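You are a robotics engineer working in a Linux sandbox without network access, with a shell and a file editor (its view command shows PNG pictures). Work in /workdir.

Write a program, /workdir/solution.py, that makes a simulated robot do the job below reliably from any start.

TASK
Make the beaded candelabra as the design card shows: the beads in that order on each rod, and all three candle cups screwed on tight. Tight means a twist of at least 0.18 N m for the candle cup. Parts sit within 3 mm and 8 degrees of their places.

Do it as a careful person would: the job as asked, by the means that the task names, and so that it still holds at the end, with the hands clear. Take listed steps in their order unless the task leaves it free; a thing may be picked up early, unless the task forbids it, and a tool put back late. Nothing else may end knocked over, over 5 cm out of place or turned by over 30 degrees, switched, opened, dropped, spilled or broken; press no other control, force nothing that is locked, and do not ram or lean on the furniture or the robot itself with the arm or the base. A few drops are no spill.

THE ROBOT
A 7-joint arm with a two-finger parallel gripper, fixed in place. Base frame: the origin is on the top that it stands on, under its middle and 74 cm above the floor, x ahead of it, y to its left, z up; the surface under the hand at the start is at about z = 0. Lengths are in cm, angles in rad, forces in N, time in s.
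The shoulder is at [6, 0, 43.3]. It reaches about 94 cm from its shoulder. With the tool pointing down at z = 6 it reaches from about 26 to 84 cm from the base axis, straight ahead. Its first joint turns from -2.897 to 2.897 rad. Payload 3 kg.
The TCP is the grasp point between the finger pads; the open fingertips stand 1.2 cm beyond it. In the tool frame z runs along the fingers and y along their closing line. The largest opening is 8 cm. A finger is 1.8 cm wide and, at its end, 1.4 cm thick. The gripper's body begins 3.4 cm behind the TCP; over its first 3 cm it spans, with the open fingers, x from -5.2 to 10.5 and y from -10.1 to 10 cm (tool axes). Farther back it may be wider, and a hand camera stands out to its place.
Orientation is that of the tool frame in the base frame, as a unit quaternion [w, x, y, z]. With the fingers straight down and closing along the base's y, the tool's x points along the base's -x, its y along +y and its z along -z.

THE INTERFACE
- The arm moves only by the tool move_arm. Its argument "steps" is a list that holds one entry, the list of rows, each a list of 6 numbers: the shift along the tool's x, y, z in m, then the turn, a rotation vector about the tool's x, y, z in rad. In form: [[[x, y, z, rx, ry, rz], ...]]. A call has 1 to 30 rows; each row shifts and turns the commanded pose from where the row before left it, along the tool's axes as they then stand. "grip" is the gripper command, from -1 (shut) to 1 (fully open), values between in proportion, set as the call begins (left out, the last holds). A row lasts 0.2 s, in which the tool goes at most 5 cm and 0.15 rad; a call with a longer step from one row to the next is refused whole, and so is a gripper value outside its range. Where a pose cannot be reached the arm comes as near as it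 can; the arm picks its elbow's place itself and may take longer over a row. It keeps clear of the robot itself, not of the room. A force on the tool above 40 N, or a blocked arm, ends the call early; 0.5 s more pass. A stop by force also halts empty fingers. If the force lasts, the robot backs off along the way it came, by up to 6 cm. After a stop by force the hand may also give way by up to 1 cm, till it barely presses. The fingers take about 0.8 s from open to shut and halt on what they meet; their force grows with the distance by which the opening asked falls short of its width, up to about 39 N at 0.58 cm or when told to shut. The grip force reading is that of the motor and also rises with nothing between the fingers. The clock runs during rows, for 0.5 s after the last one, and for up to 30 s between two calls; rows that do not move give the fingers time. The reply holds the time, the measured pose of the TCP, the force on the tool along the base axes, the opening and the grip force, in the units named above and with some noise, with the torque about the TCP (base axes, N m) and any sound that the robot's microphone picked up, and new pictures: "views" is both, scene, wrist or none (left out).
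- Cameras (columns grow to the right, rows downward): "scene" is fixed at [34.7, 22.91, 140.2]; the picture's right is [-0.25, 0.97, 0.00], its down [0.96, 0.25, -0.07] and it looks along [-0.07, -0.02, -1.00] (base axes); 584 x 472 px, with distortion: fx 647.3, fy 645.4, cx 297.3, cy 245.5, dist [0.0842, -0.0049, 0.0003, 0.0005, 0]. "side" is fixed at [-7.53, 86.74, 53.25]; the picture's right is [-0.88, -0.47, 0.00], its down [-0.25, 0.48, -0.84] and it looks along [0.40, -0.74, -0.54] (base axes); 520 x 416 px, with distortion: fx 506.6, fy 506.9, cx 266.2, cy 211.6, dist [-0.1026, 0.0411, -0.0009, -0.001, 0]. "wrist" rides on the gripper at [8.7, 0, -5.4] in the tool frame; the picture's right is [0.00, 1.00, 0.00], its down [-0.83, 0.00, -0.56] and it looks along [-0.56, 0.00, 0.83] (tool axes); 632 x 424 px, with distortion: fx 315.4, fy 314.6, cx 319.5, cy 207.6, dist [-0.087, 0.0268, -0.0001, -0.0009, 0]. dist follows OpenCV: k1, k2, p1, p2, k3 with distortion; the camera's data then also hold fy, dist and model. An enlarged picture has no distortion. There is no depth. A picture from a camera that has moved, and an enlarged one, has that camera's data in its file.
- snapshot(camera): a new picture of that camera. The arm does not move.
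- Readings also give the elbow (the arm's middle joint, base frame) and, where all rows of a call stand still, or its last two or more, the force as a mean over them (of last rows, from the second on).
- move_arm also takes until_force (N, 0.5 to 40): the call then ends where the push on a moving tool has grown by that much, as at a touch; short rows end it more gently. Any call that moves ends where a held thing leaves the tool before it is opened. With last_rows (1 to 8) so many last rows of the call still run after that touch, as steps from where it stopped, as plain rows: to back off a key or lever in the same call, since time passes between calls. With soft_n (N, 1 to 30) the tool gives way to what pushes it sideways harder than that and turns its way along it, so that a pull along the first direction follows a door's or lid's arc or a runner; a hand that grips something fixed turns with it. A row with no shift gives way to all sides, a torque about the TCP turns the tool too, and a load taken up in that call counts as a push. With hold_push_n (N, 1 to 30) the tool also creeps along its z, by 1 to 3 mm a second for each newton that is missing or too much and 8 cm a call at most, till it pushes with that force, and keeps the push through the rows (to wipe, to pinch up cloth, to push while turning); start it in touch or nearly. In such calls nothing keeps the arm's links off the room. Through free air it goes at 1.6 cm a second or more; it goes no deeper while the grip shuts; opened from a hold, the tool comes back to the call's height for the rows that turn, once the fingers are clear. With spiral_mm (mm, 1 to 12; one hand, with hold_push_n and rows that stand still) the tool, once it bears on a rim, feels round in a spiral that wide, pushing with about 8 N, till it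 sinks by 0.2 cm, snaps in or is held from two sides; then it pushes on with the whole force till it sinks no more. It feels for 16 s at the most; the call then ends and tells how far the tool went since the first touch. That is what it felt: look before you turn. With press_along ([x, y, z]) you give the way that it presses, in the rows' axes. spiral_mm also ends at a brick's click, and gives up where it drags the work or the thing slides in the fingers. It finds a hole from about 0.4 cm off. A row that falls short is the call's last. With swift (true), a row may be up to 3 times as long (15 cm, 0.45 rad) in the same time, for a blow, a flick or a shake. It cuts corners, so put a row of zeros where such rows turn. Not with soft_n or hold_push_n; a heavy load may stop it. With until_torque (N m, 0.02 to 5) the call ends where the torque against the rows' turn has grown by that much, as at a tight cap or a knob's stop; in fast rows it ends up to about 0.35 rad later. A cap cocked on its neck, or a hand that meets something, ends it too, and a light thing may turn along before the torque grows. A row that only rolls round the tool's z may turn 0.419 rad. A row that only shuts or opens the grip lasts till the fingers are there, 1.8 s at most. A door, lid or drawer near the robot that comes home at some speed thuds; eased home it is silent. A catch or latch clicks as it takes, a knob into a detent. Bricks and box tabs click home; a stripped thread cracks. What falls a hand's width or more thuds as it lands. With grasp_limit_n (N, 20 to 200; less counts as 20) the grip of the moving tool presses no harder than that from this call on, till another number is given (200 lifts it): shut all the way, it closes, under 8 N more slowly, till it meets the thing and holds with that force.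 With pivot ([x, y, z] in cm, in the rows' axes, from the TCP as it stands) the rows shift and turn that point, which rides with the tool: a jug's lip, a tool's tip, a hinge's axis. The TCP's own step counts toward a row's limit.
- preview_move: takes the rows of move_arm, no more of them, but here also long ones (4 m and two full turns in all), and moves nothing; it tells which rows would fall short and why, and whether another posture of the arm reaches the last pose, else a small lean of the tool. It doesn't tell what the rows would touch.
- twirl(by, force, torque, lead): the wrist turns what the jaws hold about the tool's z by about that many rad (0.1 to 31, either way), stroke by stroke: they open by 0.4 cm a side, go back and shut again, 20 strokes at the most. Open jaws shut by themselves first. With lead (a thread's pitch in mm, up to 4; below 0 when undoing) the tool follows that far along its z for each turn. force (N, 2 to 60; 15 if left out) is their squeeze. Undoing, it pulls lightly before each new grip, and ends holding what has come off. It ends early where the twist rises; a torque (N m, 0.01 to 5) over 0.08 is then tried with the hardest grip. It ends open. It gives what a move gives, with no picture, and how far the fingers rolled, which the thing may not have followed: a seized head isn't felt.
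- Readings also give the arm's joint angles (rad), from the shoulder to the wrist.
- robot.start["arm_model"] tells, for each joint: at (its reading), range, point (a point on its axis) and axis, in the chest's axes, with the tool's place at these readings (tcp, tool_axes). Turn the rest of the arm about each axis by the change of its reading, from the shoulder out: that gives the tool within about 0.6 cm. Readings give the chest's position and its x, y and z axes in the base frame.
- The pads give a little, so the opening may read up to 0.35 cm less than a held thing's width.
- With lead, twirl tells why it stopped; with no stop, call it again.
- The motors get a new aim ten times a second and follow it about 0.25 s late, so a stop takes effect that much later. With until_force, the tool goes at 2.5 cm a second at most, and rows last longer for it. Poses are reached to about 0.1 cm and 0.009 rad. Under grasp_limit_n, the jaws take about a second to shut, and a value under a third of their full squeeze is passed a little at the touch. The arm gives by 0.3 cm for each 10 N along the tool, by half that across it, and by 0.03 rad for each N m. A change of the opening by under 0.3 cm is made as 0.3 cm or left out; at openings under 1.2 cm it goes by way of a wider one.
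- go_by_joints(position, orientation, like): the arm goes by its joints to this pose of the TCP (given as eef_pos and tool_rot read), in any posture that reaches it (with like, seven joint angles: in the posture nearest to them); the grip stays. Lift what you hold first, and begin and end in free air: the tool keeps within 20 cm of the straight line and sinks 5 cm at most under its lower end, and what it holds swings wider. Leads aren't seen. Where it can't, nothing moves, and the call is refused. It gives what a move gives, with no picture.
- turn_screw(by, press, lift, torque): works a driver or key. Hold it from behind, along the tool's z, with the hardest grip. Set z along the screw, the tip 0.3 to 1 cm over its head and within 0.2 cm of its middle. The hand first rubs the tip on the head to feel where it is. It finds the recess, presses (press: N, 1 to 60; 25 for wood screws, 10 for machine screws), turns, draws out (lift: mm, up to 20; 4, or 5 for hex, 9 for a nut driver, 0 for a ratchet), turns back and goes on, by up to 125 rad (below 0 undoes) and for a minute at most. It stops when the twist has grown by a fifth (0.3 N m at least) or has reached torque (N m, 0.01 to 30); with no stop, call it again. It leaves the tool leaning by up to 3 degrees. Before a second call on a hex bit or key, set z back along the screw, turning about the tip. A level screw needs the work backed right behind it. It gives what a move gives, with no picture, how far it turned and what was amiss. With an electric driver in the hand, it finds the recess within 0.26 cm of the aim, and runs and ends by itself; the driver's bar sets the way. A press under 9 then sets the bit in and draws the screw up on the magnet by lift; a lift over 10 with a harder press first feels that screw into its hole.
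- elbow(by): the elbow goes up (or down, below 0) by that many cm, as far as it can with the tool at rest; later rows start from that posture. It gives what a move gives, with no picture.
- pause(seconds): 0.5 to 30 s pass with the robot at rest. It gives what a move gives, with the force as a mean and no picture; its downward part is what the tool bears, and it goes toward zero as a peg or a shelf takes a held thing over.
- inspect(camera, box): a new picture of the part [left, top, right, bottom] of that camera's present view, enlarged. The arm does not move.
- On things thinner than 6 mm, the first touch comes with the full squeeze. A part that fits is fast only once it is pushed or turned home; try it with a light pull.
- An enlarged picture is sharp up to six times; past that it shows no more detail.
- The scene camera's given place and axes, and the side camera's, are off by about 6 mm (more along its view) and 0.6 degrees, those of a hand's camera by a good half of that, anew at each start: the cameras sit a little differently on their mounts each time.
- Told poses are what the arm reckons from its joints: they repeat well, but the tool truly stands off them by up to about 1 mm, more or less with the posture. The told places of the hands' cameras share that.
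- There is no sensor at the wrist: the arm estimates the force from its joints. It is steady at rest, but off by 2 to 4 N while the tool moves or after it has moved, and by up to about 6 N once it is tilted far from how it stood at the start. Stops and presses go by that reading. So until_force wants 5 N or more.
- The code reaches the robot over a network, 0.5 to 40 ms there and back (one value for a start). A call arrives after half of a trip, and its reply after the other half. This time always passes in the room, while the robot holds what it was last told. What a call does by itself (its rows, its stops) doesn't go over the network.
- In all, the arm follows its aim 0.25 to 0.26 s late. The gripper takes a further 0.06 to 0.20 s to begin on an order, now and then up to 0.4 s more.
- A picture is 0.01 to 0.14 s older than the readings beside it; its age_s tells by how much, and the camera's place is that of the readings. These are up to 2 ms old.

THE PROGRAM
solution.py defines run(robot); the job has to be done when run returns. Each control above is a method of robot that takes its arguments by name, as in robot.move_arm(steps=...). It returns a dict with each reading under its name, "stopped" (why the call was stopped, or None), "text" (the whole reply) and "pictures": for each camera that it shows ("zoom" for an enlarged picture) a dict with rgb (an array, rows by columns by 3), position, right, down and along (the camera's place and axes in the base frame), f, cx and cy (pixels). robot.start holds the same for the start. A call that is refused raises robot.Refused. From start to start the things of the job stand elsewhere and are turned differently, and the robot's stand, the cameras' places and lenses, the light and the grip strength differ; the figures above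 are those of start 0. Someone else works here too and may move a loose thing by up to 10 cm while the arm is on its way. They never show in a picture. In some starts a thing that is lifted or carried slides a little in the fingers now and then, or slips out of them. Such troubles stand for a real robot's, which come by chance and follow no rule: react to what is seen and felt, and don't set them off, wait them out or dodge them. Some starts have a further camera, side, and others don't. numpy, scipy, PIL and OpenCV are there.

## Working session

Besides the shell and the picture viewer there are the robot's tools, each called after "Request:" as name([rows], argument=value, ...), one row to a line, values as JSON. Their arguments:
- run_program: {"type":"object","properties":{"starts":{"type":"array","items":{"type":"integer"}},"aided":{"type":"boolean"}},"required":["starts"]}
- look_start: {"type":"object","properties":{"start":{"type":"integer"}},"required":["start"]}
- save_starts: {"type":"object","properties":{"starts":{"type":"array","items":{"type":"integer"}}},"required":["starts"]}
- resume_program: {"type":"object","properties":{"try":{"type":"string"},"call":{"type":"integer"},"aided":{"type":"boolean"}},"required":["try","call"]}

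Start 0 reads:
clock: 0.0
eef_pos: [19.47, 39.41, 32.13]
tool_rot: [0.0, -0.001, 1.0, 0.0]
ft_force: [0.0, 0.0, 0.0]
moment: [0.0, 0.0, 0.0]
finger_gap: 7.99
gripper_force: 0.1
joint angles: [1.21, -0.222, 0.031, 2.634, 0.01, 0.73, 1.232]
elbow: [6.1, 1.1, 75.91]
chest position: [-0.01, 0.0, 43.28]
chest axes: [[1.0, 0.0004, 0.0], [-0.0004, 1.0, 0.0], [0.0, 0.0, 1.0]]
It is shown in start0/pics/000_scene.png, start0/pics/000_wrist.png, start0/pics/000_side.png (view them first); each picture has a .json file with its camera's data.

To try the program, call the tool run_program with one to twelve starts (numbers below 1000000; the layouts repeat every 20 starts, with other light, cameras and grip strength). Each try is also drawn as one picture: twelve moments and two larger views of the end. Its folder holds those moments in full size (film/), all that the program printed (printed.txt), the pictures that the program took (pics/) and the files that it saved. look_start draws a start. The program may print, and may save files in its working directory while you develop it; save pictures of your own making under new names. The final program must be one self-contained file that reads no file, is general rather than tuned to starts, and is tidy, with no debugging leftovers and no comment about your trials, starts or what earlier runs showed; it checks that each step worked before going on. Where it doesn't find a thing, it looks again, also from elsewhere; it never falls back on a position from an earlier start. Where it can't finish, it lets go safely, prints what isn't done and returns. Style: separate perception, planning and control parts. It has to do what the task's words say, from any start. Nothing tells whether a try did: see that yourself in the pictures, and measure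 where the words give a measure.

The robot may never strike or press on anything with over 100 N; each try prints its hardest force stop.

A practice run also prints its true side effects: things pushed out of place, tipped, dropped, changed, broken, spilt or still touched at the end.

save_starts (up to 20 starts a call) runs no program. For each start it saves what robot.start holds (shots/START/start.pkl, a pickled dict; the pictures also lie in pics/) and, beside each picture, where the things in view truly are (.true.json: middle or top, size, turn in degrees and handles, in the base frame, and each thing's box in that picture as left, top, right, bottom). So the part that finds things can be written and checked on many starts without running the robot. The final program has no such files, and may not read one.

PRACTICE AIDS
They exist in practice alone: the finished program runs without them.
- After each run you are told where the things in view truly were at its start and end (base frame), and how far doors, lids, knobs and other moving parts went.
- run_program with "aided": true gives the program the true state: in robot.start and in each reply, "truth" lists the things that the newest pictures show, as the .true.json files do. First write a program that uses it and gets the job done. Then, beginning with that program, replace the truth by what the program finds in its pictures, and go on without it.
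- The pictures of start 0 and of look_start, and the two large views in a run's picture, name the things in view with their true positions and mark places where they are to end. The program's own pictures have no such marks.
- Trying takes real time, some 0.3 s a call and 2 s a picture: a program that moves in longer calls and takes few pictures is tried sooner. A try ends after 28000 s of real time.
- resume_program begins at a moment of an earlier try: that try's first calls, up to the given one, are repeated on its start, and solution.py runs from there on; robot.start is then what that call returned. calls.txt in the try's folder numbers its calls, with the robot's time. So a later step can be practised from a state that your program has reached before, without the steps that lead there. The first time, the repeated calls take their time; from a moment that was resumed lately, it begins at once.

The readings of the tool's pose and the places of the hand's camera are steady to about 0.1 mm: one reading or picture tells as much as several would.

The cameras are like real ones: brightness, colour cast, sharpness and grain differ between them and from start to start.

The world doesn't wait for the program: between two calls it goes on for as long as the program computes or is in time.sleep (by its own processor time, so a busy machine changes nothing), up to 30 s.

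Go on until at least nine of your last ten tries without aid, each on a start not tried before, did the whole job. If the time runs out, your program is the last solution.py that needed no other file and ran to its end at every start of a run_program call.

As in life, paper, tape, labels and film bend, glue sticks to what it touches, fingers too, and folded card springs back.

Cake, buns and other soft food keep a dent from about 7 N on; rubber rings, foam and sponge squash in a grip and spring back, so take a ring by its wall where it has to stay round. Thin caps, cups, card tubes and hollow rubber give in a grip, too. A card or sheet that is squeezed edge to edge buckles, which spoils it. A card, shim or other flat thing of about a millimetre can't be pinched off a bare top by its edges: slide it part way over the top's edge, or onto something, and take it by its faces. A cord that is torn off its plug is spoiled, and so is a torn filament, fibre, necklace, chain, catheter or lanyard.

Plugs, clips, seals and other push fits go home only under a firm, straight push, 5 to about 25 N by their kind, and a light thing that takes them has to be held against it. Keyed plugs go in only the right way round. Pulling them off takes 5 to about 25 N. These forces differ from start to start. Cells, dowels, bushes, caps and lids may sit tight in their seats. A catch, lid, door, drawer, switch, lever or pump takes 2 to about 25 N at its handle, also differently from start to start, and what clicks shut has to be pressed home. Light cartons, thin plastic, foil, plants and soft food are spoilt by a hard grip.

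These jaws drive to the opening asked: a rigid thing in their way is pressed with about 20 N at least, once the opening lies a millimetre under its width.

```bash
cd /workdir; ls -laR . | head -50; cat start0/pics/*.json; nproc; free -g; python3 -c "import cv2,scipy,numpy;print(cv2.__version__,scipy.__version__,numpy.__version__)"
```

```text
.:
total 16
drwxr-xr-x  4 agent agent 4096 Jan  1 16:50 .
drwxr-xr-x 22 root  root  4096 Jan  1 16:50 ..
drwxr-xr-x  2 agent agent 4096 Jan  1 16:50 pics
drwxr-xr-x  3 agent agent 4096 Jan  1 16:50 start0

./pics:
total 8
drwxr-xr-x 2 agent agent 4096 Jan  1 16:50 .
drwxr-xr-x 4 agent agent 4096 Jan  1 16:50 ..

./start0:
total 12
drwxr-xr-x 3 agent agent 4096 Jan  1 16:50 .
drwxr-xr-x 4 agent agent 4096 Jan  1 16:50 ..
drwxr-xr-x 2 agent agent 4096 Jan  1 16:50 pics

./start0/pics:
total 1080
drwxr-xr-x 2 agent agent   4096 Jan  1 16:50 .
drwxr-xr-x 3 agent agent   4096 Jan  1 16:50 ..
-rw-r--r-- 1 agent agent    272 Jan  1  1970 000_scene.json
-rw-r--r-- 1 agent agent 409173 Jan  1  1970 000_scene.png
-rw-r--r-- 1 agent agent    275 Jan  1  1970 000_side.json
-rw-r--r-- 1 agent agent 344383 Jan  1  1970 000_side.png
-rw-r--r-- 1 agent agent    271 Jan  1  1970 000_wrist.json
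-rw-r--r-- 1 agent agent 327169 Jan  1  1970 000_wrist.png
{"position": [34.7, 22.91, 140.2], "right": [-0.2534, 0.9674, 0.0], "down": [0.9647, 0.2527, -0.0741], "along": [-0.0717, -0.0188, -0.9972], "f": 647.3, "cx": 297.3, "cy": 245.5, "fy": 645.4, "dist": [0.0842, -0.0049, 0.0003, 0.0005, 0], "model": "radial", "age_s": 0.048}{"position": [-7.53, 86.74, 53.25], "right": [-0.8814, -0.4724, 0.0], "down": [-0.2547, 0.4753, -0.8422], "along": [0.3979, -0.7423, -0.5392], "f": 506.6, "cx": 266.2, "cy": 211.6, "fy": 506.9, "dist": [-0.1026, 0.0411, -0.0009, -0.001, 0], "model": "radial", "age_s": 0.064}{"position": [10.77, 39.34, 37.56], "right": [-0.0014, 1.0, 0.0016], "down": [0.8273, 0.0003, 0.5619], "along": [0.5619, 0.0022, -0.8273], "f": 315.4, "cx": 319.5, "cy": 207.6, "fy": 314.6, "dist": [-0.087, 0.0268, -0.0001, -0.0009, 0], "model": "radial", "age_s": 0.039}2
               total        used        free      shared  buff/cache   available
Mem:               3           0           3           0           0           3
Swap:              0           0           0
4.12.0 1.16.1 2.3.5
```

View /workdir/start0/pics/000_scene.png

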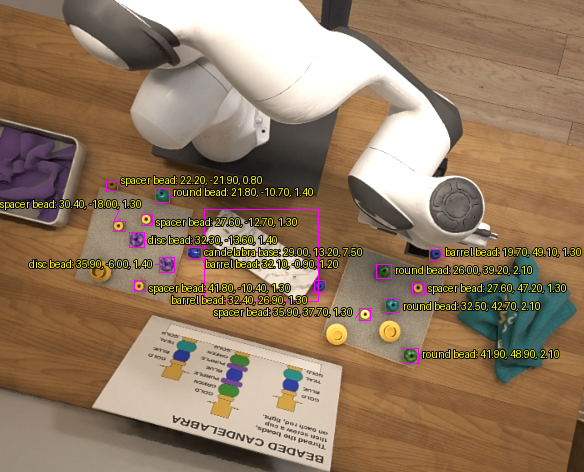

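View /workdir/start0/pics/000_wrist.png

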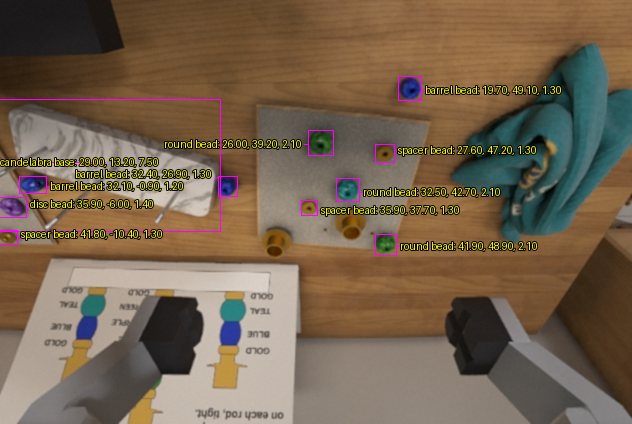

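View /workdir/start0/pics/000_side.png

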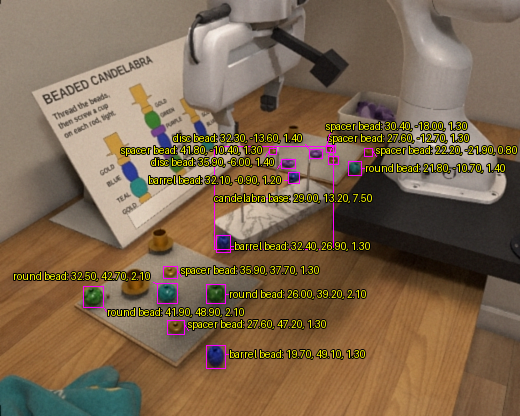

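Request:
save_starts(starts=[0,1,2,3,4,5,6,7,8,9,10,11,12,13,14,15,16,17,18,19])

```text
shots/0: start.pkl, pics/000_scene.true.json, pics/000_wrist.true.json, pics/000_side.true.json
shots/1: start.pkl, pics/000_scene.true.json, pics/000_wrist.true.json, pics/000_side.true.json
shots/2: start.pkl, pics/000_scene.true.json, pics/000_wrist.true.json, pics/000_side.true.json
shots/3: start.pkl, pics/000_scene.true.json, pics/000_wrist.true.json, pics/000_side.true.json
shots/4: start.pkl, pics/000_scene.true.json, pics/000_wrist.true.json, pics/000_side.true.json
shots/5: start.pkl, pics/000_scene.true.json, pics/000_wrist.true.json, pics/000_side.true.json
shots/6: start.pkl, pics/000_scene.true.json, pics/000_wrist.true.json, pics/000_side.true.json
shots/7: start.pkl, pics/000_scene.true.json, pics/000_wrist.true.json, pics/000_side.true.json
shots/8: start.pkl, pics/000_scene.true.json, pics/000_wrist.true.json, pics/000_side.true.json
shots/9: start.pkl, pics/000_scene.true.json, pics/000_wrist.true.json, pics/000_side.true.json
shots/10: start.pkl, pics/000_scene.true.json, pics/000_wrist.true.json, pics/000_side.true.json
shots/11: start.pkl, pics/000_scene.true.json, pics/000_wrist.true.json, pics/000_side.true.json
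shots/12: start.pkl, pics/000_scene.true.json, pics/000_wrist.true.json, pics/000_side.true.json
shots/13: start.pkl, pics/000_scene.true.json, pics/000_wrist.true.json, pics/000_side.true.json
shots/14: start.pkl, pics/000_scene.true.json, pics/000_wrist.true.json, pics/000_side.true.json
shots/15: start.pkl, pics/000_scene.true.json, pics/000_wrist.true.json, pics/000_side.true.json
shots/16: start.pkl, pics/000_scene.true.json, pics/000_wrist.true.json, pics/000_side.true.json
shots/17: start.pkl, 
shots/18: start.pkl, pics/000_scene.true.json, pics/000_wrist.true.json, pics/000_side.true.json
shots/19: start.pkl, pics/000_scene.true.json, pics/000_wrist.true.json, pics/000_side.true.json
```

```bash
cd /workdir; ls -R shots/0 shots/17 shots/1; cat shots/0/pics/000_scene.true.json; echo; python3 -c "
import pickle
d=pickle.load(open('shots/0/start.pkl','rb'))
for k,v in d.items():
    if k=='pictures':
        for c,p in v.items(): print(c,{a:(b if a!='rgb' else b.shape) for a,b in p.items()})
    else: print(k,repr(v))
"
```

```text
shots/0:
pics
start.pkl

shots/0/pics:
000_scene.json
000_scene.png
000_scene.true.json
000_side.json
000_side.png
000_side.true.json
000_wrist.json
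000_wrist.png
000_wrist.true.json

shots/1:
pics
start.pkl

shots/1/pics:
000_scene.json
000_scene.png
000_scene.true.json
000_side.json
000_side.png
000_side.true.json
000_wrist.json
000_wrist.png
000_wrist.true.json

shots/17:
pics
start.pkl

shots/17/pics:
000_scene.json
000_scene.png
000_side.json
000_side.png
000_wrist.json
000_wrist.png
{"time_s": 0.0, "things": [{"name": "candelabra base", "centre": [29.0, 13.2, 7.5], "size": [25.0, 8.4, 15.1], "yaw": -109.0, "tilt": 0, "foot_top_z": [0.0, 15.1], "box": [204, 209, 318, 301]}, {"name": "spacer bead", "centre": [35.9, 37.7, 1.3], "size": [2.3, 2.3, 0.9], "yaw": -59.0, "tilt": 0, "foot_top_z": [0.8, 1.7], "box": [359, 308, 370, 320]}, {"name": "round bead", "centre": [32.5, 42.7, 2.1], "size": [3.0, 3.0, 2.5], "yaw": -85.0, "tilt": 0, "foot_top_z": [0.8, 3.3], "box": [385, 298, 399, 312]}, {"name": "barrel bead", "centre": [19.7, 49.1, 1.3], "size": [2.4, 2.4, 2.6], "yaw": -81.0, "tilt": 180, "foot_top_z": [0.0, 2.6], "box": [429, 249, 441, 260]}, {"name": "spacer bead", "centre": [27.6, 47.2, 1.3], "size": [2.3, 2.3, 0.9], "yaw": 99.0, "tilt": 0, "foot_top_z": [0.8, 1.7], "box": [412, 283, 424, 294]}, {"name": "spacer bead", "centre": [27.6, -12.7, 1.3], "size": [2.3, 2.3, 0.9], "yaw": -62.0, "tilt": 0, "foot_top_z": [0.8, 1.7], "box": [141, 214, 152, 225]}, {"name": "round bead", "centre": [21.8, -10.7, 1.4], "size": [3.0, 3.0, 2.5], "yaw": -78.0, "tilt": 15, "foot_top_z": [-0.2, 3.1], "box": [155, 188, 169, 202]}, {"name": "barrel bead", "centre": [32.1, -0.9, 1.2], "size": [2.4, 2.4, 2.6], "yaw": -167.0, "tilt": 85, "foot_top_z": [-0.6, 3.0], "box": [187, 247, 201, 259]}, {"name": "spacer bead", "centre": [41.8, -10.4, 1.3], "size": [2.3, 2.3, 0.9], "yaw": -56.0, "tilt": 0, "foot_top_z": [0.8, 1.7], "box": [134,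 280, 145, 291]}, {"name": "spacer bead", "centre": [22.2, -21.9, 0.8], "size": [2.3, 2.3, 0.9], "yaw": -139.0, "tilt": 22, "foot_top_z": [-0.2, 1.8], "box": [106, 181, 117, 191]}, {"name": "round bead", "centre": [41.9, 48.9, 2.1], "size": [3.0, 3.0, 2.5], "yaw": -179.0, "tilt": 0, "foot_top_z": [0.8, 3.3], "box": [403, 348, 418, 363]}, {"name": "disc bead", "centre": [35.9, -6.0, 1.4], "size": [3.2, 3.2, 1.1], "yaw": 71.0, "tilt": 0, "foot_top_z": [0.8, 1.9], "box": [159, 257, 174, 272]}, {"name": "barrel bead", "centre": [32.4, 26.9, 1.3], "size": [2.4, 2.4, 2.6], "yaw": -172.0, "tilt": 180, "foot_top_z": [0.0, 2.6], "box": [314, 280, 325, 292]}, {"name": "disc bead", "centre": [32.3, -13.6, 1.4], "size": [3.2, 3.2, 1.1], "yaw": 5.0, "tilt": 0, "foot_top_z": [0.8, 1.9], "box": [129, 232, 144, 247]}, {"name": "round bead", "centre": [26.0, 39.2, 2.1], "size": [3.0, 3.0, 2.5], "yaw": -76.0, "tilt": 0, "foot_top_z": [0.8, 3.3], "box": [376, 264, 391, 278]}, {"name": "spacer bead", "centre": [30.4, -18.0, 1.3], "size": [2.3, 2.3, 0.9], "yaw": 86.0, "tilt": 0, "foot_top_z": [0.8, 1.7], "box": [113, 221, 125, 231]}]}
stopped None
text 'clock: 0.0\neef_pos: [19.47, 39.41, 32.13]\ntool_rot: [0.0, -0.001, 1.0, 0.0]\nft_force: [0.0, 0.0, 0.0]\nmoment: [0.0, 0.0, 0.0]\nfinger_gap: 7.99\ngripper_force: 0.1\njoint angles: [1.21, -0.222, 0.031, 2.634, 0.01, 0.73, 1.232]\nelbow: [6.1, 1.1, 75.91]\nchest position: [-0.01, 0.0, 43.28]\nchest axes: [[1.0, 0.0004, 0.0], [-0.0004, 1.0, 0.0], [0.0, 0.0, 1.0]]'
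clock 0.0
eef_pos [19.47, 39.41, 32.13]
tool_rot [0.0, -0.001, 1.0, 0.0]
ft_force [0.0, 0.0, 0.0]
moment [0.0, 0.0, 0.0]
finger_gap 7.99
gripper_force 0.1
joint angles [1.21, -0.222, 0.031, 2.634, 0.01, 0.73, 1.232]
elbow [6.1, 1.1, 75.91]
chest position [-0.01, 0.0, 43.28]
chest axes [[1.0, 0.0004, 0.0], [-0.0004, 1.0, 0.0], [0.0, 0.0, 1.0]]
scene {'position': array([ 34.7 ,  22.91, 140.2 ]), 'right': array([-0.2534,  0.9674,  0.    ]), 'down': array([ 0.9647,  0.2527, -0.0741]), 'along': array([-0.0717, -0.0188, -0.9972]), 'f': 647.3, 'cx': 297.3, 'cy': 245.5, 'fy': 645.4, 'dist': array([ 0.0842, -0.0049,  0.0003,  0.0005,  0.    ]), 'model': 'radial', 'age_s': 0.048, 'rgb': (472, 584, 3)}
wrist {'position': array([10.77, 39.34, 37.56]), 'right': array([-0.0014,  1.    ,  0.0016]), 'down': array([8.273e-01, 3.000e-04, 5.619e-01]), 'along': array([ 0.5619,  0.0022, -0.8273]), 'f': 315.4, 'cx': 319.5, 'cy': 207.6, 'fy': 314.6, 'dist': array([-0.087 ,  0.0268, -0.0001, -0.0009,  0.    ]), 'model': 'radial', 'age_s': 0.039, 'rgb': (424, 632, 3)}
side {'position': array([-7.53, 86.74, 53.25]), 'right': array([-0.8814, -0.4724,  0.    ]), 'down': array([-0.2547,  0.4753, -0.8422]), 'along': array([ 0.3979, -0.7423, -0.5392]), 'f': 506.6, 'cx': 266.2, 'cy': 211.6, 'fy': 506.9, 'dist': array([-0.1026,  0.0411, -0.0009, -0.001 ,  0.    ]), 'model': 'radial', 'age_s': 0.064, 'rgb': (416, 520, 3)}
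arm_model {'at': [1.21021, -0.22201, 0.03159, 2.63388, 0.01082, 0.72972, 1.23168], 'range': [[-2.86234, 2.86234], [-1.72788, 1.72788], [-2.86234, 2.86234], [0.10472, 3.03687], [-2.86234, 2.86234], [-0.57596, 3.12414], [-3.64774, 2.07694]], 'point': [[6.0, 0.0, 0.0], [6.0, 0.0, 0.0], [3.54, -6.51, 30.83], [6.14, 1.11, 32.64], [16.58, 31.09, 9.52], [16.58, 31.09, 9.52], [19.49, 39.39, -1.18]], 'axis': [[0.0, 0.0, 1.0], [-0.9357, 0.3529, 0.0], [-0.0777, -0.2061, 0.9754], [-0.9461, 0.3239, -0.007], [0.2209, 0.629, -0.7453], [-0.9435, 0.3315, 0.0002], [-0.0002, 0.0, -1.0]], 'slides': [False, False, False, False, False, False, False], 'tcp': [19.49, 39.39, -11.18], 'tool_axes': [[-1.0, -0.0012, 0.0002], [-0.0012, 1.0, 0.0], [-0.0002, 0.0, -1.0]]}
```

```bash
cd /workdir; mkdir -p tmp; cat > tmp/mont.py <<'E'
import pickle,cv2,numpy as np
for cam in ['scene','wrist','side']:
  for g in range(0,20,6):
    ims=[]
    for s in range(g,min(g+6,20)):
        d=pickle.load(open(f'shots/{s}/start.pkl','rb'))
        if cam in d['pictures']:
            im=d['pictures'][cam]['rgb'][:,:,::-1].copy()
        else: im=np.zeros((472,632,3),np.uint8)
        c=np.zeros((480,640,3),np.uint8); c[:im.shape[0],:im.shape[1]]=im[:480,:640]
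        cv2.putText(c,str(s),(5,25),0,1,(0,255,0),2)
        ims.append(c)
    while len(ims)<6: ims.append(np.zeros_like(ims[0]))
    cv2.imwrite(f'tmp/m_{cam}_{g}.png',np.vstack([np.hstack(ims[:3]),np.hstack(ims[3:])]))
for s in range(20):
    d=pickle.load(open(f'shots/{s}/start.pkl','rb'))
    print(s,d['eef_pos'],d['tool_rot'],[(c,p['rgb'].shape,p['position'],p['f']) for c,p in d['pictures'].items()])
E
python3 tmp/mont.py
```

```text
0 [19.47, 39.41, 32.13] [0.0, -0.001, 1.0, 0.0] [('scene', (472, 584, 3), array([ 34.7 ,  22.91, 140.2 ]), 647.3), ('wrist', (424, 632, 3), array([10.77, 39.34, 37.56]), 315.4), ('side', (416, 520, 3), array([-7.53, 86.74, 53.25]), 506.6)]
1 [50.55, 16.02, 32.8] [-0.001, 0.0, 1.0, 0.0] [('scene', (472, 584, 3), array([  8.45,  27.41, 102.95]), 567.8), ('wrist', (424, 632, 3), array([41.83, 16.09, 38.18]), 315.4), ('side', (416, 520, 3), array([ 8.36, 96.68, 34.69]), 474.1)]
2 [51.1, 15.84, 29.1] [0.0, 0.0, 1.0, 0.0] [('scene', (472, 584, 3), array([ 30.68, -25.27, 108.01]), 482.4), ('wrist', (424, 632, 3), array([42.38, 15.87, 34.54]), 315.4), ('side', (416, 520, 3), array([ 60.13, 107.01,  66.31]), 507.9)]
3 [27.57, 39.87, 33.25] [0.0, -0.001, 1.0, 0.0] [('scene', (472, 584, 3), array([ 27.64, -18.31, 104.52]), 493.1), ('wrist', (424, 632, 3), array([18.92, 39.78, 38.73]), 315.4), ('side', (416, 520, 3), array([-12.32,  79.05,  44.04]), 477.2)]
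4 [42.19, 27.94, 26.69] [0.0, 0.0, 1.0, 0.0] [('scene', (472, 584, 3), array([ 56.02,  38.36, 137.93]), 647.3), ('wrist', (424, 632, 3), array([33.58, 27.96, 32.17]), 315.4), ('side', (416, 520, 3), array([-13.13,  88.47,  51.12]), 431.3)]
5 [9.43, 39.69, 29.81] [0.0, 0.0, 1.0, -0.001] [('scene', (472, 584, 3), array([ 15.19,  17.  , 105.79]), 647.3), ('wrist', (424, 632, 3), array([ 0.81, 39.7 , 35.25]), 315.4), ('side', (416, 520, 3), array([-6.04, 92.7 , 40.13]), 448.8)]
6 [30.9, 38.06, 24.77] [0.0, 0.001, 1.0, 0.0] [('scene', (472, 584, 3), array([ 49.91,   4.1 , 104.23]), 574.5), ('wrist', (424, 632, 3), array([22.3 , 38.06, 30.25]), 315.4), ('side', (416, 520, 3), array([-19.96,  86.01,  38.79]), 507.9)]
7 [48.46, 21.61, 31.96] [0.0, 0.0, 1.0, 0.0] [('scene', (472, 584, 3), array([  1.78,  31.69, 101.22]), 591.2), ('wrist', (424, 632, 3), array([39.98, 21.65, 37.11]), 315.4), ('side', (416, 520, 3), array([-13.91,  81.65,  53.18]), 438.5)]
8 [38.28, -21.8, 31.42] [0.0, 0.0, 1.0, 0.0] [('scene', (472, 584, 3), array([ 48.28,   7.15, 110.65]), 613.7), ('wrist', (424, 632, 3), array([ 29.69, -21.79,  36.84]), 315.4), ('side', (416, 520, 3), array([-38.85,  44.14,  40.12]), 507.9)]
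9 [54.26, 10.3, 29.04] [0.0, 0.0, 1.0, 0.0] [('scene', (472, 584, 3), array([  1.8 ,  39.26, 102.04]), 503.2), ('wrist', (424, 632, 3), array([45.59, 10.24, 34.49]), 315.4), ('side', (416, 520, 3), array([-16.37,  92.79,  35.01]), 507.9)]
10 [43.94, -20.56, 33.92] [0.0, 0.0, 1.0, 0.0] [('scene', (472, 584, 3), array([ 11.19, -20.92, 145.11]), 647.3), ('wrist', (424, 632, 3), array([ 35.33, -20.5 ,  39.4 ]), 315.4), ('side', (416, 520, 3), array([-12.15,  78.27,  47.37]), 480.6)]
11 [46.49, 13.88, 25.59] [0.0, 0.0, 1.0, 0.0] [('scene', (472, 584, 3), array([  7.75,  30.7 , 102.15]), 573.5), ('wrist', (424, 632, 3), array([37.82, 13.91, 30.99]), 315.4), ('side', (416, 520, 3), array([-4.67, 90.73, 45.91]), 472.5)]
12 [17.74, 45.21, 27.02] [0.0, 0.001, 1.0, 0.0] [('scene', (472, 584, 3), array([ 45.34,  29.31, 104.61]), 636.8), ('wrist', (424, 632, 3), array([ 9.08, 45.17, 32.48]), 315.4), ('side', (416, 520, 3), array([-13.24,  98.14,  44.  ]), 507.9)]
13 [42.0, 11.99, 27.42] [0.0, 0.0, 1.0, 0.0] [('scene', (472, 584, 3), array([ -4.23,  25.14, 103.29]), 647.3), ('wrist', (424, 632, 3), array([33.3 , 11.98, 32.87]), 315.4), ('side', (416, 520, 3), array([ 1.16, 99.1 , 35.25]), 507.9)]
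14 [46.2, 14.78, 28.59] [0.0, 0.0, 1.0, 0.0] [('scene', (472, 584, 3), array([ 10.62,  42.16, 103.75]), 647.3), ('wrist', (424, 632, 3), array([37.61, 14.76, 34.05]), 315.4), ('side', (416, 520, 3), array([-15.94,  92.95,  42.42]), 507.9)]
15 [49.04, 14.19, 35.0] [0.0, 0.0, 1.0, 0.0] [('scene', (472, 584, 3), array([ 38.93,   4.08, 138.78]), 621.3), ('wrist', (424, 632, 3), array([40.38, 14.15, 40.47]), 315.4), ('side', (416, 520, 3), array([-49.65,  46.07,  48.83]), 460.9)]
16 [48.43, -2.41, 27.25] [0.001, 0.0, 1.0, -0.001] [('scene', (472, 584, 3), array([  4.18,  27.9 , 105.71]), 627.9), ('wrist', (424, 632, 3), array([39.79, -2.37, 32.7 ]), 315.4), ('side', (416, 520, 3), array([ -1.31, 100.82,  34.79]), 477.0)]
17 [19.91, 36.37, 29.32] [0.0, 0.0, 1.0, 0.0] [('scene', (472, 584, 3), array([ 28.09, -30.59, 104.15]), 611.1), ('wrist', (424, 632, 3), array([11.16, 36.32, 34.78]), 315.4), ('side', (416, 520, 3), array([-32.69,  60.23,  36.8 ]), 468.8)]
18 [42.48, 31.19, 25.23] [0.0, 0.0, 1.0, 0.0] [('scene', (472, 584, 3), array([ 47.56,  -8.2 , 110.84]), 462.2), ('wrist', (424, 632, 3), array([33.86, 31.14, 30.7 ]), 315.4), ('side', (416, 520, 3), array([-42.92,  39.28,  55.96]), 478.4)]
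19 [37.72, 25.04, 27.56] [-0.001, 0.0, 1.0, -0.001] [('scene', (472, 584, 3), array([ 26.53, -17.07, 102.14]), 505.4), ('wrist', (424, 632, 3), array([29.02, 25.05, 33.04]), 315.4), ('side', (416, 520, 3), array([-17.55,  78.33,  32.27]), 498.3)]
```

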